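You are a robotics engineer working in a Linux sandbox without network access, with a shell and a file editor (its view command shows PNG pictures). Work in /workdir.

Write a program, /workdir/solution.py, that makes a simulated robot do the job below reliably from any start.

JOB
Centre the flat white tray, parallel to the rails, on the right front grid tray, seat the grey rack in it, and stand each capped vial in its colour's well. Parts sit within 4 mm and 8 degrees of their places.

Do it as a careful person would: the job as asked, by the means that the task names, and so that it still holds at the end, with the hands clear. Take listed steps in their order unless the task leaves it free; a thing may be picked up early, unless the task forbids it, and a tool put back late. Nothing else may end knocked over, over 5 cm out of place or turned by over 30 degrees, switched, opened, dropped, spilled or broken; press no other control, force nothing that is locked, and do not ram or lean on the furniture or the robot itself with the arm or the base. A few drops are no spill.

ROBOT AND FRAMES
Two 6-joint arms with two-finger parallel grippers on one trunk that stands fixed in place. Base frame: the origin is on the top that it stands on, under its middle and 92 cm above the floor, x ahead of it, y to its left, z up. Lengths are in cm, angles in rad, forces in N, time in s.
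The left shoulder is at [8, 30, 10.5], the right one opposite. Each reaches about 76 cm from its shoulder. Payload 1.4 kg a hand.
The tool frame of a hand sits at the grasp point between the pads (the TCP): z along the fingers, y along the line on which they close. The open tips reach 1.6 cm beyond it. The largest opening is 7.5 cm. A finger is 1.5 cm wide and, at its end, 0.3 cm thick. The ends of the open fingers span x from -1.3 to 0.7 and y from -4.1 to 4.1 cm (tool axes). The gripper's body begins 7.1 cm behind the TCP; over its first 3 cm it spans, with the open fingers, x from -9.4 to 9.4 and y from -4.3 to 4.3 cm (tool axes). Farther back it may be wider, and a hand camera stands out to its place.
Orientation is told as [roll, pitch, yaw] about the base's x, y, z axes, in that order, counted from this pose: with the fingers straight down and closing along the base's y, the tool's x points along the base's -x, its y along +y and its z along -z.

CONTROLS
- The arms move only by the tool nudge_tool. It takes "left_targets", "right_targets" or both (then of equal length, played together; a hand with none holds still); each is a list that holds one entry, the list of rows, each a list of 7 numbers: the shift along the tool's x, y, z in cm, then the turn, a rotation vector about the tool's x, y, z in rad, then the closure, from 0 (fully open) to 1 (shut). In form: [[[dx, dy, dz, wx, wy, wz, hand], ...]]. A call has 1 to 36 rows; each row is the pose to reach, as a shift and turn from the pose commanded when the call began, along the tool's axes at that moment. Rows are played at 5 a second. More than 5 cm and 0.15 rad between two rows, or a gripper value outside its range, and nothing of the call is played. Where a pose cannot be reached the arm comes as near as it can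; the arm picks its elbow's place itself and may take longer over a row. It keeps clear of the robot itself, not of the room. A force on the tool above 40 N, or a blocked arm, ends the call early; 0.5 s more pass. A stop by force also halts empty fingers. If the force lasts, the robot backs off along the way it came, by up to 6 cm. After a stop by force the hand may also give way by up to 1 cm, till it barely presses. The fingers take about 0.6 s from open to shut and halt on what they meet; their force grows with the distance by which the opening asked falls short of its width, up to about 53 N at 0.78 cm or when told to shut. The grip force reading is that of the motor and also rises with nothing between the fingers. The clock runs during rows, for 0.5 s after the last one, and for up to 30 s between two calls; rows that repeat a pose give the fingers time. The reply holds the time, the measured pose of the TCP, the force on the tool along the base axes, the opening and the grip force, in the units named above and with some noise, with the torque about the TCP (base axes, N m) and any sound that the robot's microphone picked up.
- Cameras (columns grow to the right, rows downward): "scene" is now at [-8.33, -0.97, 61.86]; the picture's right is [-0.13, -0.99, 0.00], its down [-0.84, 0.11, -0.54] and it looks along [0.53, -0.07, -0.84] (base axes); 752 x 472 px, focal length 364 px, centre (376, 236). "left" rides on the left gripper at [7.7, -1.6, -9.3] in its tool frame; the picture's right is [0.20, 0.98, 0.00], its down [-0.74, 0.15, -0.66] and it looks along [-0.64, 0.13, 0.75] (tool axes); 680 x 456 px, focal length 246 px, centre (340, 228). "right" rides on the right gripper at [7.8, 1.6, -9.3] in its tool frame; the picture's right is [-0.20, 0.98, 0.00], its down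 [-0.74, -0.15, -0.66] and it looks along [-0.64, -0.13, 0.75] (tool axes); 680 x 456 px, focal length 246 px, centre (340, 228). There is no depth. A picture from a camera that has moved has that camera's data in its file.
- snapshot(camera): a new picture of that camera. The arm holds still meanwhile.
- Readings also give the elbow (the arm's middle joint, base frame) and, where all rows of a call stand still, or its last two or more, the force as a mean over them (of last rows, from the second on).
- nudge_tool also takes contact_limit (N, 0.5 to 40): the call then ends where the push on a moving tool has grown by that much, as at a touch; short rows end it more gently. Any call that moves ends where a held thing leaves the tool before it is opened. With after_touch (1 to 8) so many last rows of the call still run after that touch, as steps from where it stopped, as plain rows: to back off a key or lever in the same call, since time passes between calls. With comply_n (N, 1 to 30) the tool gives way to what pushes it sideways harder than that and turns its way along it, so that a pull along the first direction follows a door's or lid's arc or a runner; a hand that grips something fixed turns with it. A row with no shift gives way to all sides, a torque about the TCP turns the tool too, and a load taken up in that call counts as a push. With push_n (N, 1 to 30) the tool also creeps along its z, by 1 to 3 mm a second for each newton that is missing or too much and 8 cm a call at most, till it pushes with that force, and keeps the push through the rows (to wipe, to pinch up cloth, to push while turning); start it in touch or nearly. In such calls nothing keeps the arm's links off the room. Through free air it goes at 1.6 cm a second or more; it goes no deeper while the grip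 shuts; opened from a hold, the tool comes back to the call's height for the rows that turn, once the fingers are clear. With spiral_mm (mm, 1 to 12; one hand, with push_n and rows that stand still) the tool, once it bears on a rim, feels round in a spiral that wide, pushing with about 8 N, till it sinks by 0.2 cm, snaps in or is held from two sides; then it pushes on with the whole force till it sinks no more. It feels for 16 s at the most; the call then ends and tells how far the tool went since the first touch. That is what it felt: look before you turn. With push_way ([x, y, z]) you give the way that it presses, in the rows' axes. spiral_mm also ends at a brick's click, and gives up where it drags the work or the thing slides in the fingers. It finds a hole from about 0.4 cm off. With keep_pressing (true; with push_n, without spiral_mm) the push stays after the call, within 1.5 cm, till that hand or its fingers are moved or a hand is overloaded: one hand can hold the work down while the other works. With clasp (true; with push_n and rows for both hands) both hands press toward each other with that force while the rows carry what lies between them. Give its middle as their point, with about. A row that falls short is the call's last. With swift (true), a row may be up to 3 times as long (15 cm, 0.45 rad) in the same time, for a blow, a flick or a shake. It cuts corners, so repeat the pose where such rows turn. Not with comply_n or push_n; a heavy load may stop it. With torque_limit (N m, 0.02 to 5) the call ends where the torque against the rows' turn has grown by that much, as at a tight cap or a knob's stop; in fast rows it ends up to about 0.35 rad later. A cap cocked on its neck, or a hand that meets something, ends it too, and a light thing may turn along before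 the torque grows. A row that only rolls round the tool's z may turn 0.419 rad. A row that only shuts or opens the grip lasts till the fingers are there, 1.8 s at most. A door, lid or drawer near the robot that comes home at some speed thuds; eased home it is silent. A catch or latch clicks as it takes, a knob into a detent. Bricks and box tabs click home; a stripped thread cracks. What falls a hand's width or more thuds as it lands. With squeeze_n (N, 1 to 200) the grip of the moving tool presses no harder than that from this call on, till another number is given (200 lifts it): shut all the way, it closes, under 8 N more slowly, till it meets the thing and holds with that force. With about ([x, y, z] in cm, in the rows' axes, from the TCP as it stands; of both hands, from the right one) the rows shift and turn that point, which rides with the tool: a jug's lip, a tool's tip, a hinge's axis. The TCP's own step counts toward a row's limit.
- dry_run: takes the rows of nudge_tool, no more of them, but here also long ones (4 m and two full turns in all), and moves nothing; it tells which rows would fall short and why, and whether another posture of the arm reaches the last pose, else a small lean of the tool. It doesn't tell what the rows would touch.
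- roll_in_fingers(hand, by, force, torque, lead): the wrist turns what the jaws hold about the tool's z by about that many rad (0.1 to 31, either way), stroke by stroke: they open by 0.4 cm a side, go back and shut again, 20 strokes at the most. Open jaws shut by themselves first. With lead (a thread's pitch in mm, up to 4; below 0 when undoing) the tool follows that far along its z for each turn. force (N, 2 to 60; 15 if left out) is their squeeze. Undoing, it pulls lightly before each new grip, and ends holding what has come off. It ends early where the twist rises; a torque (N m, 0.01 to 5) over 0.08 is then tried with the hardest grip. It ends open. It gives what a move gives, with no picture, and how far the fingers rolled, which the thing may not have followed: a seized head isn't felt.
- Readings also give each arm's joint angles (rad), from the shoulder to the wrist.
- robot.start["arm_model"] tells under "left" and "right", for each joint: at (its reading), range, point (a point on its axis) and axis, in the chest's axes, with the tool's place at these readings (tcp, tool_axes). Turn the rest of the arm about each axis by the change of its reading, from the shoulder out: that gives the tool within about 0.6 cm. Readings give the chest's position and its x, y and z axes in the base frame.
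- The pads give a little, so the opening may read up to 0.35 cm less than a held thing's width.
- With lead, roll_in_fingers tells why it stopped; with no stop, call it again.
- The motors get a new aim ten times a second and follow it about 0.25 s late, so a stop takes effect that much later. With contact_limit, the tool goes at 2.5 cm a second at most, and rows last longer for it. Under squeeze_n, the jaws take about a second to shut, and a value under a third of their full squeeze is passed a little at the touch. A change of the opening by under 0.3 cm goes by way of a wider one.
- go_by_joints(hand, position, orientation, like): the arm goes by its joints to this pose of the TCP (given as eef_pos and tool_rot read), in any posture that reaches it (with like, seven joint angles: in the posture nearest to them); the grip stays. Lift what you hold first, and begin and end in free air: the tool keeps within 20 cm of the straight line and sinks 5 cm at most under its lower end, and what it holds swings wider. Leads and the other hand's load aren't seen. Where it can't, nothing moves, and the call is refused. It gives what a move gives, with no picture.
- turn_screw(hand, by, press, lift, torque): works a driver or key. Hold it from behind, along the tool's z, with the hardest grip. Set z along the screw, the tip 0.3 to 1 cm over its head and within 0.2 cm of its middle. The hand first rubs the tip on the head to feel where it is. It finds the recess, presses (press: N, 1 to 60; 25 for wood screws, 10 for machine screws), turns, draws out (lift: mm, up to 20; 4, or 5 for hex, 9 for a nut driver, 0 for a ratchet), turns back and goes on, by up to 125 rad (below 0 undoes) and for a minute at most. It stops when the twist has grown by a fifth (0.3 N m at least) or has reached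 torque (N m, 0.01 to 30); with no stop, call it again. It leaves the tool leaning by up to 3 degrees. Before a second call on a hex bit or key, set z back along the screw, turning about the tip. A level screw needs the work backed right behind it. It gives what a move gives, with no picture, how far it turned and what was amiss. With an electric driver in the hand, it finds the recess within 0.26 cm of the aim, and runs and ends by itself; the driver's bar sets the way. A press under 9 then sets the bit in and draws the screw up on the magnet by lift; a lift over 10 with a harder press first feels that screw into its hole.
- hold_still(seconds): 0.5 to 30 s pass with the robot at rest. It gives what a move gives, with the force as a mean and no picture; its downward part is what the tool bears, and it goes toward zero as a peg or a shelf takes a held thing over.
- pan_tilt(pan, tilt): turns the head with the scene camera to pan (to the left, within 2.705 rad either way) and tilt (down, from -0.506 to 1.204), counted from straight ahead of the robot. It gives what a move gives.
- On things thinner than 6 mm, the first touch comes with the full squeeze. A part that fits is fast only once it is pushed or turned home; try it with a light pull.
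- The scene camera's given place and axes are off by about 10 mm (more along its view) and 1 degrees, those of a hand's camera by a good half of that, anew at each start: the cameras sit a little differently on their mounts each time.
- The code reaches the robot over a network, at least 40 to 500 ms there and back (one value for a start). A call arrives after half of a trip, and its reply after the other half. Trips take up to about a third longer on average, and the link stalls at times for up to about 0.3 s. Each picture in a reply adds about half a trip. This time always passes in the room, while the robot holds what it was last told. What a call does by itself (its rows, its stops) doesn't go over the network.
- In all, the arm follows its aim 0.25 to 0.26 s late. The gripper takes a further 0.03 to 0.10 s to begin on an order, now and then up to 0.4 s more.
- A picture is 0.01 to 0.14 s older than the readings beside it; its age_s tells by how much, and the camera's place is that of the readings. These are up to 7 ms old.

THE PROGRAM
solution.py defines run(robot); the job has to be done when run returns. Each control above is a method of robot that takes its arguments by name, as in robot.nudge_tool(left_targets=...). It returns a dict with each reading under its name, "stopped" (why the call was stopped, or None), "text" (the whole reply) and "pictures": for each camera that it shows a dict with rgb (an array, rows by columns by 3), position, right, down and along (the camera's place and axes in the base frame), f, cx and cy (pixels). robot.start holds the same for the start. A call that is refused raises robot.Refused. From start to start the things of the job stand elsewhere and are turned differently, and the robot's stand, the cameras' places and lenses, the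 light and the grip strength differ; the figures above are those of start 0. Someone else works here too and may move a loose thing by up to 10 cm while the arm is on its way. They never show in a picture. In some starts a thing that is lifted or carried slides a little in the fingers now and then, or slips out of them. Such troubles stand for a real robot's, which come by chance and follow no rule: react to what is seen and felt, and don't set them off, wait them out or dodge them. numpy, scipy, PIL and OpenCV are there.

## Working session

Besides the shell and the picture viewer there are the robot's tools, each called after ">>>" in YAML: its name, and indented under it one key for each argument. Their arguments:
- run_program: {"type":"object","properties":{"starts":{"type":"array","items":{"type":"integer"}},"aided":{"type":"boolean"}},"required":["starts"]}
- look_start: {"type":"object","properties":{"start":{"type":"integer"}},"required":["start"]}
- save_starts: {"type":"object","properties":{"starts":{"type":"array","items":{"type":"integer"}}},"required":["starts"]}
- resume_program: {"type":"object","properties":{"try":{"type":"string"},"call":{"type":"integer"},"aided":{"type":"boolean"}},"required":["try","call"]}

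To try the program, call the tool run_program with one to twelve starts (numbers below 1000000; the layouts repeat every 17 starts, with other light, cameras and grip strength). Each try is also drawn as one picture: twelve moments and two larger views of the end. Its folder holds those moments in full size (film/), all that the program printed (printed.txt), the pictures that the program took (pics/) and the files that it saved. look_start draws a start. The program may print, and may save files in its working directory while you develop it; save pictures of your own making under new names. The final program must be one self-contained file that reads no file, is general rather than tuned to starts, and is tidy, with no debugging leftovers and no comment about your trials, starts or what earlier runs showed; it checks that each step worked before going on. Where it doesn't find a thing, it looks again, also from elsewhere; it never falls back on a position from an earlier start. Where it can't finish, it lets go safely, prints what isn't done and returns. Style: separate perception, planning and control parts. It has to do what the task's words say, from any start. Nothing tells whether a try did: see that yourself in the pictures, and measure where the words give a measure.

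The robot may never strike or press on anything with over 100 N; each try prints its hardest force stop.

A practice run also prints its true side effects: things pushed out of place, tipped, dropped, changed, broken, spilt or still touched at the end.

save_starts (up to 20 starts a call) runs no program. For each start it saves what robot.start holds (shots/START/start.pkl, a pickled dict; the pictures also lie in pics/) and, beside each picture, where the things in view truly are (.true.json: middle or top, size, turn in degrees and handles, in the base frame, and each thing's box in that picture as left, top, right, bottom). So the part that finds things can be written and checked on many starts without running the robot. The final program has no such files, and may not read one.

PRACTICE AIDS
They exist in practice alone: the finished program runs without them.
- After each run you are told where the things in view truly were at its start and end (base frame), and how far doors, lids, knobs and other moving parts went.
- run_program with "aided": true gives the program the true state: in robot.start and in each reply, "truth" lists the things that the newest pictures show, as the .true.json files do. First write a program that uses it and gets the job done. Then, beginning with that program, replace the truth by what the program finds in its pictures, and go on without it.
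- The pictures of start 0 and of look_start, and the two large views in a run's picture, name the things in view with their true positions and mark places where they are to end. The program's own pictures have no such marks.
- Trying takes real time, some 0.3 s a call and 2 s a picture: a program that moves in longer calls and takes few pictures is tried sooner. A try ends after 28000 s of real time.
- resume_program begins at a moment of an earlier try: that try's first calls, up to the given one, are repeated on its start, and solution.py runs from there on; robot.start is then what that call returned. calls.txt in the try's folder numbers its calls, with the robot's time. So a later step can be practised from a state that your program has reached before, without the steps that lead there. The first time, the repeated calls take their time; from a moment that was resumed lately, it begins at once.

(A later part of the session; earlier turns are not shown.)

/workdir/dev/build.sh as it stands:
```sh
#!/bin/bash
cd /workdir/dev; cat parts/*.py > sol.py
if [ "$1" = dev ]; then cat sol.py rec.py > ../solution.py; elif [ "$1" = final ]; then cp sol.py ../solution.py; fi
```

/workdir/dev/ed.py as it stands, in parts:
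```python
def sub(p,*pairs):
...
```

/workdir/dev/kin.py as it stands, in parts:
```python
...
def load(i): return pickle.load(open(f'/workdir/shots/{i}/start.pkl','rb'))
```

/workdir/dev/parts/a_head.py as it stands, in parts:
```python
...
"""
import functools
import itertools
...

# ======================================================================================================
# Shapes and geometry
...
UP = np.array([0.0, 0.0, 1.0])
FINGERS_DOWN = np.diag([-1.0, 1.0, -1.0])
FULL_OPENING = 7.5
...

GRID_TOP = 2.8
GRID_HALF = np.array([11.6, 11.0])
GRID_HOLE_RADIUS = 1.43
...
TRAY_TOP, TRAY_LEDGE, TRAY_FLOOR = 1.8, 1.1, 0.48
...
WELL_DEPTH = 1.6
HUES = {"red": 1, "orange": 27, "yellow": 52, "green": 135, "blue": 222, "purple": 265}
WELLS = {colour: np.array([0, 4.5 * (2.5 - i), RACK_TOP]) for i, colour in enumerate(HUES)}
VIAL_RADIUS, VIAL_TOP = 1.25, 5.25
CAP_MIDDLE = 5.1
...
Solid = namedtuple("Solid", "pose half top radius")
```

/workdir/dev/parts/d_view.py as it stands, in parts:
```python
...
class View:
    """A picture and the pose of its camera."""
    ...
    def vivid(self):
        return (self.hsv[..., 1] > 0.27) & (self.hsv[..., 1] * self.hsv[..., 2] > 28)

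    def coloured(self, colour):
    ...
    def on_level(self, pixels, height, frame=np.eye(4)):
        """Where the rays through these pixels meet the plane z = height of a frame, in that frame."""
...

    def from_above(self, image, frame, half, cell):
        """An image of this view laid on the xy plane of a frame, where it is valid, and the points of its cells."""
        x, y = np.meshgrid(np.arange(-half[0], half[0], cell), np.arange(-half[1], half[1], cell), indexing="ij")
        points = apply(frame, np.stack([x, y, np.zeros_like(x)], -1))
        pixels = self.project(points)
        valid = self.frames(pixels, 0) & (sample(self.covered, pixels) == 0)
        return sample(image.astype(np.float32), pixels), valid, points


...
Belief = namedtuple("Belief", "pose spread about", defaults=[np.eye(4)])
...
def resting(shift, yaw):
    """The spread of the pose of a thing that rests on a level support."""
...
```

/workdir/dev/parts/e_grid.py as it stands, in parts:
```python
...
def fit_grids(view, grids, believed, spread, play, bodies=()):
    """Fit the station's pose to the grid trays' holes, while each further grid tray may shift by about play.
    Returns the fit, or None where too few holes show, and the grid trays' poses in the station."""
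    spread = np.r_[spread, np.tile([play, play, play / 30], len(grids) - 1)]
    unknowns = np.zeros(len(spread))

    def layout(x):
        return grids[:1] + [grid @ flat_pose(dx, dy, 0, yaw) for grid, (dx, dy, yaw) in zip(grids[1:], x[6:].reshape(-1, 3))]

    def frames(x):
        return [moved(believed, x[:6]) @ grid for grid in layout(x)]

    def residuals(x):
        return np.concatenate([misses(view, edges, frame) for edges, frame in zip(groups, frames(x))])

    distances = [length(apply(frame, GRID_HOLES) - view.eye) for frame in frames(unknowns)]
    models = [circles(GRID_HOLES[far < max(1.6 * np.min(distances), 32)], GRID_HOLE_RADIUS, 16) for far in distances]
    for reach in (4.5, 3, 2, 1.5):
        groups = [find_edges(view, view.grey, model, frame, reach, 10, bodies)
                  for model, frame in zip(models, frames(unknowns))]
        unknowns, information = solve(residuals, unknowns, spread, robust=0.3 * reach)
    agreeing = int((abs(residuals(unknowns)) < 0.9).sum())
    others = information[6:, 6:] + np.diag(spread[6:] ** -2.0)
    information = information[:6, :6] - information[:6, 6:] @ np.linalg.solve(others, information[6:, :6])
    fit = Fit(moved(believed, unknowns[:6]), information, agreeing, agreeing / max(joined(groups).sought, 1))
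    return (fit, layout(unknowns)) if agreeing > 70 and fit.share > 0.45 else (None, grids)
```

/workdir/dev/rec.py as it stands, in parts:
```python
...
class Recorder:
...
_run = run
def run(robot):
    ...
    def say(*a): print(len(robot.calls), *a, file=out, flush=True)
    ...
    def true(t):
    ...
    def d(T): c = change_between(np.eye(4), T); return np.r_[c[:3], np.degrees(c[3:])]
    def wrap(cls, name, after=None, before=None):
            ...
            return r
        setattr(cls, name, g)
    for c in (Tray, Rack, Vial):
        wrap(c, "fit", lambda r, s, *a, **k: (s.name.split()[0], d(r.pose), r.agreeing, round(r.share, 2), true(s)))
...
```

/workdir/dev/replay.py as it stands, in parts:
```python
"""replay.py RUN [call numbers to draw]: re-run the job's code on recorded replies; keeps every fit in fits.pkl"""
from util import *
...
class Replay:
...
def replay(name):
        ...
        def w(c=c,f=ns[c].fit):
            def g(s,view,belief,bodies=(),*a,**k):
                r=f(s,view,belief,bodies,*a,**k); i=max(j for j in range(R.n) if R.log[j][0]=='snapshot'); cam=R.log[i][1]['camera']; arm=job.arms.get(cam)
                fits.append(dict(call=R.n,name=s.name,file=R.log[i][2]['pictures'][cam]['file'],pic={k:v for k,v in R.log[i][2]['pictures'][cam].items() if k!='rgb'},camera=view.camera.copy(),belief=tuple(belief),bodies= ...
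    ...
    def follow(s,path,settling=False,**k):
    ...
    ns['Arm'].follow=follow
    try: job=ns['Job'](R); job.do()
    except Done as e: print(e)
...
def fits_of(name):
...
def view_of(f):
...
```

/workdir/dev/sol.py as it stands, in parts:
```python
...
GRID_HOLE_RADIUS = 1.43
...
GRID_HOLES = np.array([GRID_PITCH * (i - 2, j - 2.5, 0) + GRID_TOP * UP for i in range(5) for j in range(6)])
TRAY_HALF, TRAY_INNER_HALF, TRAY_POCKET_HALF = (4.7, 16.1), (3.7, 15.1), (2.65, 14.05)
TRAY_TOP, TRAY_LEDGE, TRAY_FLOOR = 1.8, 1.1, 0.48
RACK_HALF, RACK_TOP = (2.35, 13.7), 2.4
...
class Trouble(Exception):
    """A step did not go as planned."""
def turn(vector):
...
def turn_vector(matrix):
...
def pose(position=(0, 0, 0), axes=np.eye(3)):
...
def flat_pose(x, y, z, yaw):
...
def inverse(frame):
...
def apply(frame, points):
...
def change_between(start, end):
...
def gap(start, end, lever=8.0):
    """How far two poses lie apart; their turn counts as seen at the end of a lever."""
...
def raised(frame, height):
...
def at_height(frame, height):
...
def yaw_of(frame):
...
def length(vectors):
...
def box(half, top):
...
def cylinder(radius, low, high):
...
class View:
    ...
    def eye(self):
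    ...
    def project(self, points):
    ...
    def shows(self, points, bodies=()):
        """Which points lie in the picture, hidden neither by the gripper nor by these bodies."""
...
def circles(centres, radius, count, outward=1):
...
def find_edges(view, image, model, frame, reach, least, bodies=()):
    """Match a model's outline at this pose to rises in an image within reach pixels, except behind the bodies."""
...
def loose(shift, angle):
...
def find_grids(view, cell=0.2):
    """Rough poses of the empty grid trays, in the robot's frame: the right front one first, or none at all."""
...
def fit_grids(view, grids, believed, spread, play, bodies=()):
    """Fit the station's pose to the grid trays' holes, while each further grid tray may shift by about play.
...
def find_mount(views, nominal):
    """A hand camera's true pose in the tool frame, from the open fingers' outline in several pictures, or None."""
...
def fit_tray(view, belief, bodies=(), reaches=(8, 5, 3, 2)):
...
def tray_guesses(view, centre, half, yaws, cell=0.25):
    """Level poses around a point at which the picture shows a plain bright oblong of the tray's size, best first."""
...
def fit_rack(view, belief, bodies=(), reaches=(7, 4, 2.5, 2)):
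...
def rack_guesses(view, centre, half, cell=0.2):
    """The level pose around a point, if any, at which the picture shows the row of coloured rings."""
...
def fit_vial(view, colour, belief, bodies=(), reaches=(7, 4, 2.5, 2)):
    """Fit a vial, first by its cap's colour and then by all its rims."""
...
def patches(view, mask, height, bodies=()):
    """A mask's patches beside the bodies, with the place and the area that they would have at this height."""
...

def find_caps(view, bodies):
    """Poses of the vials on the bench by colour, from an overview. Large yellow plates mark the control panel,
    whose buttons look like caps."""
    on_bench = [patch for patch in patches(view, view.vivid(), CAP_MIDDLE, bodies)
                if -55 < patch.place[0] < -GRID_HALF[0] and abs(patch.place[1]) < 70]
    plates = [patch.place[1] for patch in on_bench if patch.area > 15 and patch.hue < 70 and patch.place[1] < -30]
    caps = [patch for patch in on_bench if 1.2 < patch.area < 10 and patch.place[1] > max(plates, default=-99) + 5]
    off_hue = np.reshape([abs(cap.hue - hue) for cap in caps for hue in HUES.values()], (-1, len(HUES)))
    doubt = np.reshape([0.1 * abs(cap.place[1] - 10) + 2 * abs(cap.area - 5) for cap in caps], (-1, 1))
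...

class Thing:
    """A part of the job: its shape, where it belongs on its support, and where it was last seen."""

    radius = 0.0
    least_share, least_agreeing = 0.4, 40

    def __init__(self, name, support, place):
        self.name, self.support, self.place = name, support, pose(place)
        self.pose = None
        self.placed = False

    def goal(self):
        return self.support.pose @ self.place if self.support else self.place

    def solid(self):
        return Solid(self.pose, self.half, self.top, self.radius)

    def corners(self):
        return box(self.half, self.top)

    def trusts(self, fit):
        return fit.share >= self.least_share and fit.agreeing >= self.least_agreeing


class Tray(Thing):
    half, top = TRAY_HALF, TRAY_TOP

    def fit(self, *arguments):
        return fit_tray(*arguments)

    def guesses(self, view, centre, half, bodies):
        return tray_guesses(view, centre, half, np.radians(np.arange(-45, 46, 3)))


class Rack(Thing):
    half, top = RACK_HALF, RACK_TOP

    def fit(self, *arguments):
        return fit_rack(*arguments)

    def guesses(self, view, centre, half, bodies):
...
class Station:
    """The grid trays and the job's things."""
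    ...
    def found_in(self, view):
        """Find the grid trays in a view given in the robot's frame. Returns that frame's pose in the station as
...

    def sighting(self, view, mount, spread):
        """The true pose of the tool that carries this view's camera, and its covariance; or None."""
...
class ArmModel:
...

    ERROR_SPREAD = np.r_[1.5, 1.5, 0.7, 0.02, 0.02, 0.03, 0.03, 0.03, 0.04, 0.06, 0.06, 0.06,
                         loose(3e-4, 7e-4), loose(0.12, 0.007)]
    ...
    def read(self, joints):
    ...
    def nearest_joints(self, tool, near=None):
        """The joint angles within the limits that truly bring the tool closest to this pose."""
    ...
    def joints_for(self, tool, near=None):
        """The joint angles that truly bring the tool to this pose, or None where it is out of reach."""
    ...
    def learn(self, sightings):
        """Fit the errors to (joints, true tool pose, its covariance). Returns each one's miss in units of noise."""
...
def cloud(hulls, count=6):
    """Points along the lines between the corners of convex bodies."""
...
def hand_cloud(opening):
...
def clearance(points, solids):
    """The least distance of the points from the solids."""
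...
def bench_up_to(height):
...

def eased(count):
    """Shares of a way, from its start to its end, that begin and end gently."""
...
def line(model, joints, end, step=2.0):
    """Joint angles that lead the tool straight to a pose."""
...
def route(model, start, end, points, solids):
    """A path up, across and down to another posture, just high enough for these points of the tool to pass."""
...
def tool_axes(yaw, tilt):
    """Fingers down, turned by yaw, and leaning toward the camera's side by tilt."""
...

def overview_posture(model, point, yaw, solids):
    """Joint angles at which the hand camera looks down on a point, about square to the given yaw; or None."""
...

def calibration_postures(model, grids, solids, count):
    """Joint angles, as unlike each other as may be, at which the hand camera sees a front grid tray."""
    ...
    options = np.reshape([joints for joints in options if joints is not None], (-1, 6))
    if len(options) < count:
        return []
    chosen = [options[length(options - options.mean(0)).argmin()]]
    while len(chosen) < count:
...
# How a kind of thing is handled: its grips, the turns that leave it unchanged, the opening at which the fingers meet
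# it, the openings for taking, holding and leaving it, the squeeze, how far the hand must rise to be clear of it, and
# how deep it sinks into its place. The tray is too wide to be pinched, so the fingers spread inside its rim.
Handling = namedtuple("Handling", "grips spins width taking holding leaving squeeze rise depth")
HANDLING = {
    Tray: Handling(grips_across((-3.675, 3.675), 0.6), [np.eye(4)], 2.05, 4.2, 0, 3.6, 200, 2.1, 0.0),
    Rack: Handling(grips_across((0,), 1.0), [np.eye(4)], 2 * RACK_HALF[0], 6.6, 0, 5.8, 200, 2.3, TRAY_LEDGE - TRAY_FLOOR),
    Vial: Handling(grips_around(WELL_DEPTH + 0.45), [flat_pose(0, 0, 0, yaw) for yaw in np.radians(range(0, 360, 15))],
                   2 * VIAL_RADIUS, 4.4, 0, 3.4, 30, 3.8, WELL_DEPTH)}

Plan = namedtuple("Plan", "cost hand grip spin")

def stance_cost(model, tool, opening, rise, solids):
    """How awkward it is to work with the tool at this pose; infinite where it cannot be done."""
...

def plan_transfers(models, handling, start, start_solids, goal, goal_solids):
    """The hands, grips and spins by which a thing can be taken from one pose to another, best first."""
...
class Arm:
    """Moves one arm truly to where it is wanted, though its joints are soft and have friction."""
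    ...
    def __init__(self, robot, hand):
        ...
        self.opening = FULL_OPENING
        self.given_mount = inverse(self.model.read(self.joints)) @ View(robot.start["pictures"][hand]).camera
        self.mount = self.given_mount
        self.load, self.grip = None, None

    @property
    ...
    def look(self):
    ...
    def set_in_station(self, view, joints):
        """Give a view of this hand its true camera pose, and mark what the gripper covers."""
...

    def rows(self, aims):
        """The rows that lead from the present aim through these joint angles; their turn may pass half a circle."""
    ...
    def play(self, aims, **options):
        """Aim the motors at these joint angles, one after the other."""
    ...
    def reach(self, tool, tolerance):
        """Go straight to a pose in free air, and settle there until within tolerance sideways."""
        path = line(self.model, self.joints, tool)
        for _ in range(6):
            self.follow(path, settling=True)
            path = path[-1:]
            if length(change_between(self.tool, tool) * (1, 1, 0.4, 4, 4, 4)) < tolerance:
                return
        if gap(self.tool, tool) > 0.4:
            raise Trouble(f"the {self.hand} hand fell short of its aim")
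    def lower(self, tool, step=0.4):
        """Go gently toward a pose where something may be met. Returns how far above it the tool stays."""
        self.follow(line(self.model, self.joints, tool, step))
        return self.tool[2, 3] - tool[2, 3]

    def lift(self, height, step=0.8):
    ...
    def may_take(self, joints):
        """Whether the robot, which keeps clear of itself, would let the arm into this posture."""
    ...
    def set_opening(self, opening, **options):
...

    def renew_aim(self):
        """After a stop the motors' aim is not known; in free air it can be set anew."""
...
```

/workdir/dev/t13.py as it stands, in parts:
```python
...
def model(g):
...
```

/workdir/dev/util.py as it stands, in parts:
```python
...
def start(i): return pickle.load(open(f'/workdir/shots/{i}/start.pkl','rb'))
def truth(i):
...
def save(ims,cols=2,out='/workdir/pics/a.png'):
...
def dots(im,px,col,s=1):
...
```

```bash
cd /workdir/dev; cat > t27.py <<'E'
from replay import *
import sol
G=[np.eye(4),pose((0,22.2,0))]; ims=[]
for run in sys.argv[1:]:
  for f in fits_of(run):
    if f['held'] and 'vial' not in f['name'] and length(f['pose'][:2,3])<3:
        v=view_of(f); bodies=list(f['bodies'])+[apply(f['pose'],box(TRAY_HALF,TRAY_TOP) if 'tray' in f['name'] else box(RACK_HALF,RACK_TOP))]
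        fit,_=fit_grids(v,G,np.eye(4),loose(.3,.01),.03,bodies); m=circles(GRID_HOLES,GRID_HOLE_RADIUS,16); e=find_edges(v,v.grey,m,np.eye(4),4.5,10,bodies)
        t=f['truth']; tt=np.array(t['flat' if 'tray' in f['name'] else 'grey']['centre'][:2])-t['central']['centre'][:2]
        print(run[4:],f['call'],len(e.points),e.sought,fit and (fit.agreeing,round(fit.share,2),fit.pose[:3,3],'err',(inverse(fit.pose)@f['pose'])[:2,3]-tt),'raw',f['pose'][:2,3]-tt)
        if not fit and len(ims)<2: im=v.rgb.copy(); dots(im,v.project(m[:,0][v.shows(m[:,0],bodies)]),(255,0,255)); dots(im,e.pixels,(0,200,0)); ims.append(im[::-1,::-1])
if ims: save(ims)
E
python t27.py 013_start1 013_start4 013_start10 013_start8 013_start14 | sed 's/array//g' | tr -s ' '
```

```text
start1 80 88 88 (76, 0.86, ([-0.11, 0.07, 0.07]), 'err', ([-0.03, -0.11])) raw [-0.13 -0.03]
start1 84 92 92 None raw [-0.04 -0.19]
start1 88 93 93 (81, 0.88, ([-0.08, 0.01, 0.02]), 'err', ([ 0.03, -0.18])) raw [-0.05 -0.17]
start4 62 109 121 (109, 0.9, ([0.02, 0.23, 0.1 ]), 'err', ([-0.14, -0.23])) raw [-0.12 -0.02]
start4 64 104 120 (104, 0.89, ([0.01, 0.28, 0.07]), 'err', ([-0.05, -0.27])) raw [-0.05 -0.02]
start4 66 105 120 (109, 0.92, ([0.03, 0.26, 0.09]), 'err', ([-0.11, -0.21])) raw [-0.08 0.03]
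start4 68 105 129 (114, 0.9, ([-0.01, 0.3 , 0.08]), 'err', ([-0.07, -0.24])) raw [-0.08 0.03]
start4 88 138 143 (135, 0.94, ([-0.03, 0.18, 0.14]), 'err', ([ 0.01, -0.12])) raw [-0.02 0.03]
start4 92 121 134 (131, 0.95, ([0.02, 0.25, 0.09]), 'err', ([ 0.09, -0.06])) raw [0.1 0.16]
start4 94 121 135 (131, 0.97, ([-0.06, 0.24, 0.1 ]), 'err', ([ 0.11, -0.08])) raw [0.05 0.15]
start4 96 119 131 (130, 0.98, ([-0.05, 0.25, 0.06]), 'err', ([ 0.02, -0.03])) raw [-0.03 0.2 ]
start10 62 68 79 (82, 0.88, ([-0.02, -0.25, 0.09]), 'err', ([-0.18, -0. ])) raw [-0.22 -0.26]
start10 65 86 97 (94, 0.87, ([-0.05, -0.24, 0.06]), 'err', ([-0.15, -0.01])) raw [-0.21 -0.25]
start10 67 80 88 (90, 0.88, ([-0.08, -0.21, 0.08]), 'err', ([-0.14, 0.05])) raw [-0.22 -0.17]
start10 69 81 91 (88, 0.86, ([-0.04, -0.27, 0.09]), 'err', ([ 0.03, -0.01])) raw [-0.02 -0.29]
start10 93 69 73 (94, 0.91, ([-0.03, -0.22, 0.02]), 'err', ([ 0.09, -0.06])) raw [ 0.04 -0.3 ]
start10 95 72 72 (96, 0.93, ([-0. , -0.12, 0.03]), 'err', ([ 0.1 , -0.13])) raw [ 0.08 -0.27]
start10 97 67 72 (93, 0.9, ([-0.08, -0.12, 0.01]), 'err', ([ 0.13, -0.07])) raw [ 0.02 -0.2 ]
start10 99 51 57 (74, 0.94, ([-0.05, -0.22, -0. ]), 'err', ([ 0.02, -0.02])) raw [-0.04 -0.25]
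start8 63 93 96 (90, 0.98, ([0.14, 0.13, 0.05]), 'err', ([-0.09, 0.05])) raw [0.05 0.16]
start8 66 106 107 (103, 0.98, ([0.17, 0.08, 0.03]), 'err', ([-0.09, 0.05])) raw [0.07 0.12]
start8 68 105 106 (108, 0.95, ([0.17, 0.12, 0.04]), 'err', ([-0.05, 0.11])) raw [0.11 0.21]
start8 70 111 115 (116, 0.95, ([0.17, 0.14, 0.02]), 'err', ([0.03, 0.1 ])) raw [0.19 0.22]
start8 90 148 152 (147, 0.97, ([0.13, 0.13, 0.06]), 'err', ([-0.04, -0.04])) raw [0.08 0.06]
start8 92 149 149 (135, 0.97, ([0.11, 0.05, 0.04]), 'err', ([-0.06, -0.03])) raw [ 0.06 -0. ]
start8 96 144 148 (142, 0.98, ([0.1 , 0.12, 0.05]), 'err', ([-0.06, -0.08])) raw [0.04 0.01]
start8 98 132 139 (132, 0.96, ([0.12, 0.13, 0.07]), 'err', ([-0. , -0.06])) raw [0.12 0.06]
start14 65 80 84 (83, 0.95, ([-0.03, 0.14, 0.09]), 'err', ([-0.1 , -0.12])) raw [-0.13 0. ]
start14 68 102 102 (100, 0.98, ([-0.03, 0.05, 0.11]), 'err', ([-0.05, -0.11])) raw [-0.09 -0.07]
start14 71 101 102 (98, 0.96, ([-0.03, 0.1 , 0.1 ]), 'err', ([-0.07, -0.13])) raw [-0.11 -0.05]
start14 73 108 110 (107, 0.96, ([-0.07, 0.11, 0.11]), 'err', ([-0.1, -0.1])) raw [-0.17 0. ]
start14 92 150 150 (142, 0.96, ([-0.04, 0.09, 0.07]), 'err', ([-0.01, -0.03])) raw [-0.05 0.05]
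start14 94 143 145 (139, 0.95, ([-0.04, 0.11, 0.05]), 'err', ([-0.07, -0.03])) raw [-0.11 0.07]
start14 96 144 144 (136, 0.96, ([-0.04, 0.03, 0.08]), 'err', ([-0. , -0.06])) raw [-0.05 -0.03]
start14 98 139 139 (130, 0.94, ([-0.02, 0.08, 0.1 ]), 'err', ([-0.08, -0.01])) raw [-0.11 0.05]
```

```bash
cd /workdir/dev; sed -i 's/if agreeing > 70 and/if agreeing > 45 and/' parts/e_grid.py; bash build.sh; cat > t28.py <<'E'
from util import *
o=[]
for i in range(int(sys.argv[1]),34,2):
    T=truth(i); st=start(i); S=Station(); v=View(st['pictures']['scene']); F=S.found_in(v)
    o.append((i,None if F is None else ((inverse(F)[:2,3]-T['central']['centre'][:2]).round(0).tolist(),len(S.grids))))
print(*o)
if sys.argv[1]=='0':
    f='/workdir/runs/014_start6/pics/014_scene'; v=View(dict(json.load(open(f+'.json')),rgb=np.array(Image.open(f+'.png').convert('RGB'))))
    print(v.on_level([[368,398],[347,357],[341,428],[287,346]],0)-(46.6,-32.6,0))
    f='/workdir/runs/014_start6/pics/016_scene'; v=View(dict(json.load(open(f+'.json')),rgb=np.array(Image.open(f+'.png').convert('RGB'))))
    print(v.on_level([[1133-752,300],[1162-752,240],[1090-752,292]],0)-(46.6,-32.6,0))
E
python t28.py 0 & python t28.py 1; wait
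```

```text
(0, ([-1.0, -1.0], 3)) (2, ([-1.0, 1.0], 2)) (4, ([-1.0, -0.0], 3)) (6, ([1.0, 0.0], 2)) (8, ([4.0, 0.0], 3)) (10, ([1.0, 3.0], 3)) (12, ([1.0, -0.0], 3)) (14, ([1.0, -1.0], 3)) (16, ([1.0, -1.0], 3)) (18, ([0.0, 0.0], 3)) (20, ([-0.0, 2.0], 3)) (22, ([0.0, -1.0], 2)) (24, ([-0.0, 1.0], 3)) (26, ([-1.0, -1.0], 3)) (28, ([1.0, -2.0], 3)) (30, ([-1.0, 0.0], 3)) (32, None)
[[-38.47  83.41   0.  ]
 [-38.19  94.7    0.  ]
 [-45.63  80.11   0.  ]
 [-49.25 103.86   0.  ]]
[[-32.91 -47.48   0.  ]
 [-31.41 -79.18   0.  ]
 [-20.78 -46.25   0.  ]]
(1, ([-0.0, -3.0], 3)) (3, ([2.0, -0.0], 3)) (5, ([-1.0, 1.0], 3)) (7, ([2.0, -0.0], 3)) (9, ([0.0, -3.0], 3)) (11, ([-1.0, 0.0], 3)) (13, ([1.0, -0.0], 3)) (15, ([-1.0, -3.0], 2)) (17, ([1.0, 0.0], 3)) (19, ([1.0, 1.0], 3)) (21, ([-0.0, -2.0], 3)) (23, None) (25, ([1.0, 1.0], 3)) (27, ([1.0, 1.0], 3)) (29, ([2.0, 1.0], 3)) (31, ([1.0, 1.0], 3)) (33, ([1.0, 0.0], 3))
```

```bash
cd /workdir/dev; cat > parts/m_job.py <<'E'
# ======================================================================================================
# The job's steps
# ======================================================================================================

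class Job:
    HEAD_TILT = 0.98
    MOST_TRIES = 8
    AIM_TOLERANCE, TOLERANCE = 0.2, 0.37
    FEELING_WAYS = [(0, 0), (0, 0), (0.18, 0), (-0.18, 0), (0, 0.18), (0, -0.18)]

    def __init__(self, robot):
        self.robot, self.station = robot, Station()
        self.left, self.right = self.arms = Arm(robot, "left"), Arm(robot, "right")
        self.working_arms = []
        self.parking = {self.left: parking_posture(0), self.right: parking_posture(1)}
        self.pan = robot.start["head pan, tilt"][0]
        self.scene_frame = np.eye(4)
        self.fixtures = []

    # --- Getting about ---

    def solids(self, *left_out):
        return self.fixtures + [thing.solid() for thing in self.station.known(*left_out)]

    def solids_around_goal(self, thing):
        return self.solids(thing, *thing.supports())

    def travel(self, arm, joints, settling=True):
        points = hand_cloud(arm.opening)
        if arm.load:
            points = np.r_[points, apply(inverse(arm.grip), cloud([arm.load.corners()], 12))]
        arm.renew_aim()
        arm.follow(route(arm.model, arm.joints, joints, points, self.solids(arm.load)), settling)

    def park(self, *left_out):
        for arm in self.arms:
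            if arm not in left_out and abs(arm.joints - self.parking[arm]).max() > 0.1:
                self.travel(arm, self.parking[arm], settling=False)

    def bring(self, arm, joints):
        """Bring one arm into a posture, with the other one out of its way."""
        self.park(arm)
        self.travel(arm, joints)

    # --- Looking ---

    def scene(self, aside=0.0, up=0.0):
        self.park()
        self.robot.pan_tilt(pan=self.pan + aside, tilt=self.HEAD_TILT - up)
        view = View(self.robot.snapshot(camera="scene")["pictures"]["scene"])
        view.camera = self.scene_frame @ view.camera
        return view

    def overview(self, points, arms):
        """A hand camera's view from above of these points, or None where none of the arms gets there."""
        for arm in arms:
            postures = overview_postures(arm.model, points.mean(0), self.solids())
            for joints in sorted(postures, key=lambda joints: -arm.would_show(joints, points).sum()):
                self.park(arm)
                if arm.may_take(joints):
                    arm.opening = FULL_OPENING
                    self.travel(arm, joints)
                    return arm.look()
        return None

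    def lookouts(self):
        """Views from one place after another: by the head, then by the hands over the bench and the rails."""
        for aside in (0, 0.4, -0.4):
            yield self.scene(aside)
        for y, x in itertools.product((-15, 5, -35, 25, 45), (-28, -2)):
            view = self.overview(np.array([[x, y, 0.0]]), self.working_arms)
            if view:
                yield view

    def search(self, things):
        for view in self.lookouts():
            self.station.survey(view)
            if all(thing.pose is not None for thing in things):
                return
        raise Trouble("it is nowhere to be seen")

    def find_station(self):
        for aside, up in itertools.product((0, 0.4, -0.4), (0, 0.2)):
            frame = self.station.found_in(self.scene(aside, up))
            if frame is not None:
                break
        else:
            raise Trouble("the grid trays are nowhere to be seen")
        self.scene_frame, robot = frame, flat_pose(*frame[:2, 3], 0, yaw_of(frame))
        self.fixtures = fixtures(robot, [arm.model.points[0] for arm in self.arms], self.station.grids)
        for arm in self.arms:
            arm.model.robot = robot
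            self.parking[arm] = widest_parking(arm.model, self.fixtures)

    def calibrate(self, arm):
        """Learn where the hand and its camera truly are, by looking at the grid trays in several postures."""
        looks = []
        for joints in calibration_postures(arm.model, self.station.grids, self.solids(), 9):
            if self.attempt(self.bring, arm, joints):
                looks.append((arm.look(), arm.joints))
        if len(looks) > 4 and arm.calibrated_by(looks, self.station):
            self.working_arms.append(arm)
        else:
            raise Trouble(f"the {arm.hand} arm could not be calibrated")

    def inspect(self, arm, latest=None):
        """Measure from above whether the things on the grid tray sit in their places; the latest one more strictly."""
        tray = self.station.tray
        arms = sorted(self.working_arms, key=lambda other: other is not arm)
        view = self.overview(apply(tray.goal(), tray.corners()), arms)
        if not (view and self.station.ties(view)):
            view = self.scene()
            if not self.station.ties(view):
                raise Trouble("the grid tray was not seen")
        for thing in self.station.things:
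            if thing is latest:
                self.station.judge(view, thing, min(self.AIM_TOLERANCE + 0.03 * (thing.tries - 1), self.TOLERANCE))
            elif thing.placed:
                self.station.judge(view, thing, self.TOLERANCE)

    # --- Choosing a move ---

    def first_allowed(self, plans):
        """The first plan whose postures the robot allows, or None."""
        for plan in plans[:30]:
            self.park(plan.arm)
            if all(plan.arm.may_take(plan.arm.model.nearest_joints(end @ plan.grip)) for end in (plan.start, plan.goal)):
                return plan
        return None

    def plan_placing(self, thing, start):
        return self.first_allowed(plan_moves(self.working_arms, thing, start, self.solids(thing),
                                             thing.goal(), self.solids_around_goal(thing)))

    def plan_setting_aside(self, thing):
        """A move to a free spot of the bench from which the thing can later be brought to its place."""
        solids = self.solids(thing)
        for spot in free_spots(thing, self.right.model.robot[1, 3], solids)[:8]:
            plan = self.first_allowed(plan_moves(self.working_arms, thing, thing.pose, solids, spot, solids))
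            if plan and self.plan_placing(thing, spot):
                return plan
        raise Trouble("no hand can take it from where it is")

    # --- Picking up ---

    def approach(self, arm, thing, grip):
        """Bring the open fingers around a thing, looking again on the way down."""
        handling, expected = HANDLING[type(thing)], thing.pose
        arm.opening = handling.taking
        self.bring(arm, arm.model.nearest_joints(raised(expected @ grip, handling.rise + 4)))
        view = arm.look()
        if not self.station.locate(view, thing, expected, 12):
            thing.pose = None
            raise Trouble("it was gone when the hand came")
        if self.station.notices_moves(view, thing) or thing.shift_from(expected) > 2:
            raise Trouble("things had moved when the hand came")
        thing.pose = thing.alike(expected)
        arm.reach(raised(thing.pose @ grip, handling.rise), 0.12)
        if not self.station.track(arm.look(), thing, thing.close_spread):
            raise Trouble("it was lost from sight")
        if not arm.lower(thing.pose @ grip, 0.6):
            raise Trouble("the fingers met something on their way down")
        view = arm.look()
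        self.station.track(view, thing, thing.close_spread)
        if thing is self.station.tray and thing.shift_from(thing.goal()) < 3:
            thing.pose = self.station.pose_in(view) @ expected

    def pick(self, arm, thing, grip):
        self.approach(arm, thing, grip)
        arm.grasp(thing, grip[:3, 3])
        self.check_grip(arm)
        lifted = raised(arm.tool, 3)
        arm.lift(3)
        arm.reach(lifted, 0.3)
        self.check_grip(arm)

    def check_grip(self, arm):
        """See whether and how the fingers still hold their load. Returns the view."""
        if not arm.holds():
            raise Trouble("it is not between the fingers")
        view = arm.look()
        self.station.follow_held(view, arm.load, arm.tool, arm.grip)
        arm.grip = inverse(arm.load.pose) @ arm.tool
        return view

    # --- Putting down ---

    def carry(self, arm, goal, height):
        """Carry the load above a goal, anew if it slides on the way. Returns the spin with which it arrives."""
        handling, solids = HANDLING[type(arm.load)], self.solids_around_goal(arm.load)
        for _ in range(4):
            grip = arm.grip
            spin = next((spin for _, spin in leaving_spins(arm.model, handling, goal, grip, solids)
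                         if arm.may_take(arm.model.nearest_joints(goal @ spin @ grip))), None)
            if spin is None:
                break
            self.bring(arm, arm.model.nearest_joints(raised(goal @ spin @ grip, height)))
            self.check_grip(arm)
            if gap(grip, arm.grip) < 0.8:
                return spin
        raise Trouble("it cannot be put down as it is held")

    def set_down(self, arm, spot):
        goal = spot @ self.carry(arm, spot, 2.5)
        arm.reach(raised(goal @ arm.grip, 0.8), 0.2)
        self.check_grip(arm)
        arm.lower(raised(goal @ arm.grip, -0.2))
        arm.release()

    def seat(self, arm):
        """Line the load up with its place, lower it in and let go. Where it catches, feel a little to each side."""
        thing, depth = arm.load, HANDLING[type(arm.load)].depth
        spin = self.carry(arm, thing.goal(), depth + 2.5)
        for aside in self.FEELING_WAYS:
            for tolerance in (0.15, 0.08):
                goal = self.station.goal_in(self.check_grip(arm), thing) @ spin
                tool = goal @ arm.grip @ pose((*aside, 0))
                arm.reach(raised(tool, depth + 0.6), tolerance)
            if arm.lower(raised(tool, max(depth - 0.9, 0))):
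                arm.lower(raised(tool, -0.2))
                arm.release()
                return
            arm.lift(1.5)
        raise Trouble("it would not go into its place")

    # --- The job as a whole ---

    def recover(self, arm):
        """After a trouble, put back what the hand still holds, and get the fingers clear."""
        if arm.holds():
            with contextlib.suppress(Trouble, self.robot.Refused):
                arm.lift(2)
                self.set_down(arm, arm.origin)
        if arm.holds():
            arm.feel_down()
            arm.release()
        elif arm.load:
            arm.load.pose, arm.load = None, None
        if arm.tool[2, 3] < 12:
            arm.set_opening(min(max(arm.opening, arm.width + 1), FULL_OPENING))
            arm.lift(4)

    def attempt(self, step, *arguments):
        """Take a step, and tell whether it went through."""
        try:
            step(*arguments)
            return True
        except (Trouble, self.robot.Refused) as trouble:
            print(f"Setback: {trouble}")
        for arm in self.arms:
            with contextlib.suppress(Trouble, self.robot.Refused):
                self.recover(arm)
        return False

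    def handle(self, thing):
        """Bring a thing to its place; where that cannot be done in one move or is not due yet, to a free spot."""
        if thing.pose is None:
            self.search([thing])
        if thing.placed:
            return
        placing = thing.is_due() and self.plan_placing(thing, thing.pose)
        plan = placing or self.plan_setting_aside(thing)
        self.pick(plan.arm, thing, plan.grip)
        if not placing:
            self.set_down(plan.arm, plan.goal)
            return
        self.seat(plan.arm)
        if thing in self.station.vials:
            self.station.judge_in_rack(plan.arm.look(), thing, self.TOLERANCE)
        if thing not in self.station.vials or not self.station.unplaced():
            self.inspect(plan.arm, None if thing.placed else thing)

    def do(self):
        if not self.attempt(self.find_station):
            return
        for arm in 2 * self.arms:
            if arm not in self.working_arms:
                self.attempt(self.calibrate, arm)
        self.attempt(self.search, self.station.things)
        while thing := self.station.next_thing(self.MOST_TRIES):
            thing.tries += 1
            self.attempt(self.handle, thing)


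def run(robot):
    job = Job(robot)
    job.do()
    job.attempt(job.park)
    for thing in job.station.unplaced():
        print(f"Not done: the {thing.name} is not in its place.")
E
python - <<'E'
from ed import sub
sub('parts/a_head.py',"import functools","import contextlib\nimport functools",
"GRID_TOP = 2.8\n","""# The free stretch of the bench, between the rails, the control panel and the equipment at its left end.
BENCH_X, BENCH_Y = (-55, -15.5), (-43, 75)
PANEL_TOP = 10

GRID_TOP = 2.8
""")
sub('parts/d_view.py',"""        return (self.hsv[..., 1] > 0.27) & (self.hsv[..., 1] * self.hsv[..., 2] > 28)""",
"""        chroma = self.hsv[..., 1] * self.hsv[..., 2]
        return chroma > np.clip(0.27 * self.hsv[..., 2], 24, 40)""")
s=open('parts/f_things.py').read(); a=s.index("def find_caps")
s=s[:a]+'''def find_caps(view, bodies):
    """Poses of the vials that stand on the bench, by colour, from an overview."""
    caps = [patch for patch in patches(view, view.vivid(), CAP_MIDDLE, bodies) if 1.2 < patch.area < 10
            and BENCH_X[0] < patch.place[0] < -GRID_HALF[0] and BENCH_Y[0] < patch.place[1] < BENCH_Y[1]]
'''+s[s.index("    off_hue = "):]
open('parts/f_things.py','w').write(s)

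s=open('parts/g_world.py').read(); a=s.index("class Thing"); b=s.index("    def sighting")
s=s[:a]+'''class Thing:
    """A part of the job: its shape, where it belongs on its support, and where it was last seen."""

    radius = 0.0
    least_agreeing = 40
    close_spread = resting(0.2, 0.02)
    held_spread = np.array([0.3, 0.05, 0.3, 0.04, 0.1, 0.02])

    def __init__(self, name, support, place):
        self.name, self.support, self.place = name, support, pose(place)
        self.pose, self.placed, self.tries = None, False, 0

    def supports(self):
        return [self.support] + self.support.supports() if self.support else []

    def is_due(self):
        return all(support.placed for support in self.supports())

    def goal(self):
        return self.support.pose @ self.place if self.support else self.place

    def solid(self):
        return Solid(self.pose, self.half, self.top, self.radius)

    def corners(self):
        return box(self.half, self.top)

    def alike(self, other):
        """Of the poses that look the same as the thing's own, the one nearest to another."""
        return self.pose

    def shift_from(self, other):
        return gap(self.alike(other), other, 5)

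    def sits(self, tolerance):
        change = change_between(self.goal(), self.alike(self.goal()))
        return length(change[:2]) < tolerance and abs(change[2]) < 0.35 and length(change[3:]) < 0.05

    def trusts(self, fit):
        return fit.share >= 0.4 and fit.agreeing >= self.least_agreeing


class Tray(Thing):
    """From close by, little shows where the tray lies along its own length."""

    half, top = TRAY_HALF, TRAY_TOP
    close_spread = Thing.close_spread * (1, 0.01, 1, 1, 1, 1)
    held_spread = np.array([0.003, 0.02, 0.003, 0.02, 0.02, 0.01])

    def fit(self, *arguments):
        return fit_tray(*arguments)

    def guesses(self, view, centre, half, bodies):
        rough = tray_guesses(view, centre, half, np.radians(np.arange(-45, 46, 3)))
        return [guess @ pose((0, along, 0)) for guess in rough for along in (0, -1.2, 1.2)]


class Rack(Thing):
    half, top = RACK_HALF, RACK_TOP

    def fit(self, *arguments):
        return fit_rack(*arguments)

    def guesses(self, view, centre, half, bodies):
        return rack_guesses(view, centre, half)


class Vial(Thing):
    half, top, radius = (0, 0), VIAL_TOP, VIAL_RADIUS
    least_agreeing = 25
    held_spread = np.array([0.2, 0.01, 0.2, 0.003, 0.1, 0.003])

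    def __init__(self, colour, rack):
        super().__init__(f"{colour} vial", rack, WELLS[colour] - WELL_DEPTH * UP)
        self.colour = colour

    def corners(self):
        return cylinder(VIAL_RADIUS, 0, VIAL_TOP)

    def alike(self, other):
        return self.pose @ flat_pose(0, 0, 0, yaw_of(inverse(self.pose) @ other))

    def fit(self, view, *arguments):
        return fit_vial(view, self.colour, *arguments)

    def guesses(self, view, centre, half, bodies):
        caps = patches(view, view.coloured(self.colour), centre[2] + CAP_MIDDLE, bodies)
        return [pose(cap.place - CAP_MIDDLE * UP) for cap in caps
                if 1.5 < cap.area < 10 and length(cap.place[:2] - centre[:2]) < half]


class Station:
    """The grid trays and the job's things."""

    def __init__(self):
        self.grids = []
        self.tray = Tray("white tray", None, GRID_TOP * UP)
        self.rack = Rack("grey rack", self.tray, TRAY_FLOOR * UP)
        self.vials = [Vial(colour, self.rack) for colour in HUES]
        self.things = [self.tray, self.rack] + self.vials

    def known(self, *left_out):
        return [thing for thing in self.things if thing.pose is not None and thing not in left_out]

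    def unplaced(self):
        return [thing for thing in self.things if not (thing.placed and thing.is_due())]

    def next_thing(self, most_tries):
        """The thing to handle next: one that is due, unless another one has to come off it first. Or None."""
        due = [thing for thing in self.unplaced() if thing.is_due() and thing.tries < most_tries]
        loads = [thing for thing in self.known() if thing.placed and set(due) & set(thing.supports())]
        if loads:
            loads[-1].placed = False
        return loads[-1] if loads else min(due, key=lambda thing: thing.tries, default=None)

    def bodies(self, *left_out):
        """The corners of the things that may hide others."""
        return [apply(thing.pose, thing.corners()) for thing in self.known(*left_out)]

    def found_in(self, view):
        """Find the grid trays in a view given in the robot's frame. Returns that frame's pose in the station as
        this camera has it, or None."""
        grids = find_grids(view)
        if not grids:
            return None
        rough = inverse(grids[0])
        view.camera = rough @ view.camera
        fit, self.grids = fit_grids(view, [rough @ grid for grid in grids], np.eye(4), loose(2, 0.03), 0.6)
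        return fit and inverse(fit.pose) @ rough

    def fit(self, view):
        return fit_grids(view, self.grids, np.eye(4), loose(0.3, 0.01), 0.03, self.bodies())[0]

    def pose_in(self, view):
        """The station's own pose as this view has it; as it is believed, where the grid trays do not show."""
        fit = self.fit(view)
        return fit.pose if fit else np.eye(4)

    def ties(self, view):
        """Correct a view's camera pose by the grid trays in it. Tells whether they show."""
        fit = self.fit(view)
        if fit:
            view.move_by(inverse(fit.pose))
        return fit is not None

    def track(self, view, thing, spread):
        """Refine a thing's pose, known within spread. Tells whether the view shows it there."""
        fit = thing.fit(view, Belief(thing.pose, spread), self.bodies(thing))
        if thing.trusts(fit):
            thing.pose = fit.pose
        return thing.trusts(fit)

    def follow_held(self, view, thing, tool, grip):
        """Set a held thing's pose: as the grip has it, unless the view clearly shows that it has slid."""
        steady, slid = (thing.fit(view, Belief(tool @ inverse(grip), share * thing.held_spread, grip @ pose(UP)),
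                                  self.bodies(thing), reaches)
                        for share, reaches in ((0.15, (4, 2.5, 2)), (1, (14, 8, 4, 2.5, 2))))
        best = slid if slid.agreeing > 1.15 * steady.agreeing else steady
        thing.pose = best.pose if thing.trusts(best) else tool @ inverse(grip)

    def find(self, view, thing, expected, half):
        """The pose of a thing that the view shows resting within half of an expected pose, or None."""
        rack = self.bodies(self.tray, *self.vials)
        fits = [thing.fit(view, Belief(guess, resting(1, 0.05)), self.bodies(thing))
                for guess in [expected] + thing.guesses(view, expected[:3, 3], half, rack)]
        best = max(filter(thing.trusts, fits), key=lambda fit: fit.agreeing * fit.share, default=None)
        return best and best.pose

    def locate(self, view, thing, expected, half):
        """Find a thing and note its pose. Tells whether the view shows it."""
        found = self.find(view, thing, expected, half)
        if found is not None:
            thing.pose = found
        return found is not None

    def notices_moves(self, view, thing):
        """Tell whether another vial has been moved into the neighbourhood of a thing, and note where it stands."""
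        for vial in set(self.vials) & set(self.known(thing)):
            found = None if vial.placed else self.find(view, vial, vial.pose, 12)
            if found is not None and gap(found, vial.pose, 0) > 2 and gap(found, thing.pose, 0) < 15:
                vial.pose = found
                return True
        return False

    def survey(self, view):
        """Look over the whole station for the things whose place is not known."""
        for thing, centre, half in ((self.tray, (0, -20, 0), 25), (self.rack, (-25, 0, 0), 45)):
            if thing.pose is None:
                self.locate(view, thing, pose(centre), half)
        if self.rack.pose is not None:
            caps = find_caps(view, self.bodies(*self.vials))
            for vial in self.vials:
                if vial.pose is None:
                    vial.pose = caps.get(vial.colour)

    def goal_in(self, view, thing):
        """A thing's place as this view has it."""
        if thing.support is not self.rack:
            return self.pose_in(view) @ thing.goal()
        if not (self.track(view, self.rack, loose(0.3, 0.01)) or self.locate(view, self.rack, self.rack.pose, 3)):
            raise Trouble("the rack was not seen in its place")
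        return thing.goal()

    def judge(self, view, thing, tolerance):
        """Note whether a thing sits in its place."""
        if not self.locate(view, thing, thing.goal(), 12):
            thing.pose = None
        thing.placed = thing.pose is not None and thing.sits(tolerance)

    def judge_in_rack(self, view, vial, tolerance):
        self.goal_in(view, vial)
        self.judge(view, vial, tolerance)

'''+s[b:]
open('parts/g_world.py','w').write(s)
sub('parts/d_view.py','''    def from_above(''','''    def move_by(self, frame):
        self.camera, self.gripper = frame @ self.camera, [apply(frame, corners) for corners in self.gripper]

    def from_above(''')
sub('parts/h_model.py',"np.r_[1.5, 1.5, 0.7,","np.r_[2.2, 2.2, 0.7,")

s=open('parts/i_plan.py').read()
a=s.index("def eased"); s=s[:a]+'''def fixtures(robot, shoulders, grids):
    """What stands fast: the bench and what bounds its free stretch, the grid trays, the robot's trunk and arm bases."""
    return ([bench_up_to(0), Solid(pose((np.mean(BENCH_X), BENCH_Y[0] - 22, 0)), (18, 20), PANEL_TOP, 0),
             Solid(pose((0, BENCH_Y[1] + 50, 0)), (100, 50), 100, 0),
             Solid(robot, (0, 0), 60, 3.5), Solid(robot, (0, 0), 5, 5.5)]
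            + [Solid(robot @ pose((x, y, 0)), (0, 0), 14, 4.8) for x, y, _ in shoulders]
            + [Solid(grid, GRID_HALF, GRID_TOP, 0) for grid in grids])


def free_spots(thing, middle, solids):
    """Poses on the bench with room for a thing, the roomy ones near the given y first."""
    points = cloud([thing.corners()]) * (1, 1, 0) + UP
    spots = [pose((x, middle + y, 0)) for x in BENCH_X[1] - np.array([5, 9, 13]) for y in range(-24, 25, 4)]
    rooms = [clearance(apply(spot, points), [solid for solid in solids if solid.pose[2, 3] > -1]) for spot in spots]
    merits = [min(room, 6) - 0.15 * abs(spot[1, 3] - middle) for spot, room in zip(spots, rooms)]
    return [spots[i] for i in np.argsort(merits)[::-1] if rooms[i] > 2.2]


'''+s[a:]
a=s.index("def overview_posture"); b=s.index("def calibration_postures")
s=s[:a]+'''def parking_posture(outward):
    """Joint angles with the hand raised, and swung by this share of the whole way out to the arm's own side."""
    return np.array([-1.3 * outward, 0.2, 1.35, 1.45, np.pi / 2, 0])


def widest_parking(model, solids):
    postures = [parking_posture(outward) for outward in np.linspace(1, 0, 11)]
    return next((joints for joints in postures
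                 if clearance(apply(model.tool(joints), hand_cloud(FULL_OPENING)), solids) > 4), postures[-1])


def overview_postures(model, point, solids):
    """Joint angles at which the hand camera looks down on a point, those square to the rails and steep first."""
    options = sorted(itertools.product((0, -20, 20, -45, 45, -80, 80), (-10, -25, -40), (2.5, -1)),
                     key=lambda option: abs(option[0]) - 0.5 * option[1])
    tools = [pose(point, tool_axes(yaw, tilt)) @ pose((-ahead, 0, -12)) for yaw, tilt, ahead in options]
    postures = [model.joints_for(tool) for tool in tools if clearance(apply(tool, hand_cloud(FULL_OPENING)), solids) > 1.5]
    return [joints for joints in postures if joints is not None]


'''+s[b:]
s=s.replace('''    if len(options) < count:
        return []
''','''    if len(options) < count:
        return list(options)
''').replace(" The tray is too wide to be pinched, so the fingers spread inside its rim.", " The tray is too wide for the fingers, so they pinch one of its long walls.")
s=s.replace('"cost hand grip spin"','"cost arm grip start goal"').replace("2.05, 4.2, 0, 3.6, 200","2.05, 4.2, 4.2, 200").replace("6.6, 0, 5.8, 200","6.6, 6.0, 200").replace("4.4, 0, 3.4, 30","4.4, 3.4, 30").replace("taking holding leaving","taking leaving").replace("taking, holding and leaving","taking and leaving")
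a=s.index("def plan_transfers"); b=s.index("# ======",a) if "# ======" in s[a:] else len(s)
s=s[:a]+'''def leaving_spins(model, handling, goal, grip, solids):
    """The spins, with their costs, by which a thing in this grip can be left at a goal, best first."""
    spins = [(stance_cost(model, goal @ spin @ grip, handling.leaving, handling.rise, solids), spin)
             for spin in handling.spins]
    return sorted((entry for entry in spins if entry[0] < np.inf), key=lambda entry: entry[0])


def plan_moves(arms, thing, start, start_solids, goal, goal_solids):
    """The arms and grips by which a thing can be taken from one pose to another, best first."""
    plans, handling = [], HANDLING[type(thing)]
    for arm, (grip_cost, grip) in itertools.product(arms, handling.grips):
        taking = [stance_cost(arm.model, start @ spin @ grip, handling.taking, handling.rise, start_solids)
                  for spin in handling.spins]
        if min(taking) < np.inf:
            plans += [Plan(grip_cost + cost + last_cost, arm, first @ grip, start, goal @ last @ inverse(first))
                      for last_cost, last in leaving_spins(arm.model, handling, goal, grip, goal_solids)[:1]
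                      for first, cost in zip(handling.spins, taking) if cost < np.inf]
    return sorted(plans, key=lambda plan: plan.cost)


'''+s[b:]
open('parts/i_plan.py','w').write(s)

sub('parts/k_arm.py',
'''        self.given_mount = inverse(self.model.read(self.joints)) @ View(robot.start["pictures"][hand]).camera
        self.mount = self.given_mount
        self.load, self.grip = None, None
''','''        self.viewfinder = View(robot.start["pictures"][hand])
        self.mount = inverse(self.model.read(self.joints)) @ self.viewfinder.camera
        self.load, self.grip, self.origin = None, None, None
''',
'''    def rows(self''','''    def would_show(self, joints, points):
        return self.set_in_station(self.viewfinder, joints).shows(points)

    def calibrated_by(self, looks, station):
        """Learn the camera's mount and the arm's errors from (view, joints). Tells whether enough of them agree."""
        mount = find_mount([view for view, _ in looks], self.mount)
        if mount is None:
            return False
        self.mount = mount
        for spread in (loose(3, 0.08), loose(0.4, 0.015)):
            seen = [(joints, station.sighting(self.set_in_station(view, joints), mount, spread)) for view, joints in looks]
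            sightings = [(joints, *sighting) for joints, sighting in seen if sighting]
            if len(sightings) < 3:
                return False
            left = self.model.learn(sightings)
        return (left < 5).sum() > 4

    def rows(self''',
'''        for _ in range(6):
            self.follow(path, settling=True)''','''        for _ in range(5):
            self.follow(path, settling=True)''',"(1, 1, 0.4, 4, 4, 4)","(1, 1, 0.3, 3, 3, 3)","if gap(self.tool, tool) > 0.4:","if gap(self.tool, tool) > 0.6:",
'''        """Go gently toward a pose where something may be met. Returns how far above it the tool stays."""
        self.follow(line(self.model, self.joints, tool, step))
        return self.tool[2, 3] - tool[2, 3]
''','''        """Go gently down to a pose, aiming a little deeper where the tool lags. Tells whether it got there."""
        path, deeper = line(self.model, self.joints, tool, step), 0.0
        for _ in range(3):
            self.follow(path)
            lag = self.tool[2, 3] - tool[2, 3]
            if lag < 0.25:
                break
            deeper += min(0.8 * lag, 0.4)
            path = [self.model.nearest_joints(raised(tool, -deeper), path[-1])]
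        return lag < 0.4

    def feel_down(self):
        """Go down until something is touched, to the bench at the most."""
        path = line(self.model, self.joints, at_height(self.tool, 2.0), 0.5)
        with contextlib.suppress(Trouble):
            self.play([joints + self.bias for joints in path], contact_limit=10)
''',
'''    def renew_aim(''','''    def grasp(self, thing, point):
        """Shut the fingers, which centres this point of the thing between them."""
        self.set_opening(0, squeeze_n=HANDLING[type(thing)].squeeze)
        held = inverse(self.tool) @ thing.pose
        held[1, 3] -= apply(held, point)[1]
        self.load, self.grip, self.origin = thing, inverse(held), thing.pose

    def holds(self):
        return self.load is not None and -0.55 < self.width - HANDLING[type(self.load)].width < 0.25

    def release(self):
        """Stop pressing, open the fingers and rise clear of the load."""
        thing, handling = self.load, HANDLING[type(self.load)]
        self.bias = np.zeros(6)
        self.play([self.joints] * 2)
        thing.pose, self.load = self.tool @ inverse(self.grip), None
        self.set_opening(handling.leaving)
        self.lift(handling.rise + 0.5)

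    def renew_aim(''')
s=open('rec.py').read(); a=s.index('    for c in (Tray')
s=s[:a]+'''    last = {}
    for c in (Tray, Rack, Vial):
        def w(f=c.fit):
            def g(s, *a, **k): r = f(s, *a, **k); last[r.pose.tobytes()] = (r.agreeing, round(r.share, 2)); last[0] = max(last.get(0, (0, 0)), (r.agreeing, round(r.share, 2))); return r
            return g
        c.fit = w()
    def show(t): return (t.name.split()[0], t.pose is not None and d(t.pose), t.pose is not None and last.get(t.pose.tobytes()), last.pop(0, 0), true(t))
    wrap(Station, "track", lambda r, s, v, t, *a: (r, *show(t)))
    wrap(Station, "locate", lambda r, s, v, t, *a: (r, *show(t)))
    wrap(Station, "follow_held", lambda r, s, v, t, tool, grip: (*show(t), "SLID" * int(gap(t.pose, tool @ inverse(grip), 3) > 0.3)))
    wrap(Station, "judge", lambda r, s, v, t, tol: (t.name, t.placed, round(tol, 2)))
    wrap(Station, "fit", lambda r, s, *a, **k: ("grid", r is not None and d(r.pose)))
    wrap(Arm, "reach", lambda r, s, T, tol: (tol, change_between(T, s.tool)[:3]))
    wrap(Arm, "lower", lambda r, s, T, *a: (r, change_between(T, s.tool)[:3], "z", T[2, 3].round(2), robot.calls[-1][2][s.hand + "_wrist_force"]))
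    wrap(Arm, "grasp", lambda r, s, *a: (s.width,))
    wrap(ArmModel, "learn", lambda r, s, *a: (r.round(1), s.errors[:3], np.degrees(s.errors[3:12]).round(1)))
    def desc(T): y = yaw_of(T); return "%d/%d" % (round(np.degrees(y)), round(np.degrees(turn_vector(FINGERS_DOWN @ turn(-y * UP) @ T[:3, :3])[1])))
    wrap(Job, "pick", before=lambda s, arm, t, g: (arm.hand, t.name, desc(t.pose @ g), g[:2, 3], "===="))
    wrap(Job, "carry", lambda r, s, arm, *a: (desc(arm.tool),))
    wrap(Job, "set_down", before=lambda s, arm, T: (d(T), "----"))
    wrap(Job, "search", before=lambda s, ts: ([t.name for t in ts if t.pose is None][:3],))
    import builtins
    def log_print(*a, **k):
        if "file" not in k: say("!!!!", *a); a = (len(robot.calls), *a)
        builtins.print(*a, **k)
    globals()["print"] = log_print; Job.attempt.__globals__["print"] = log_print
    try: _run(robot)
    except Exception: traceback.print_exc(limit=-4)
    robot.save()
'''
open('rec.py','w').write(s)
sub('replay.py',"job=ns['Job'](R); job.do()","job=ns['Job'](R); ns['print']=lambda *a: None; job.do()","job.arms.get(cam)","getattr(job,cam) if cam!='scene' else None")
E
bash build.sh dev; python -c "import sol"; python -m pyflakes sol.py 2>&1 | head; grep -n "^# ====" -A1 parts/*.py | grep -v "====" | grep -v "^--"
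```

```text
python3.13: No module named pyflakes
parts/a_head.py-21-# Shapes and geometry
parts/a_head.py-23-
parts/d_view.py-2-# Perception
parts/d_view.py-4-
parts/h_model.py-2-# Planning
parts/h_model.py-4-
parts/k_arm.py-2-# Control
parts/k_arm.py-4-
parts/m_job.py-2-# The job's steps
parts/m_job.py-4-
```

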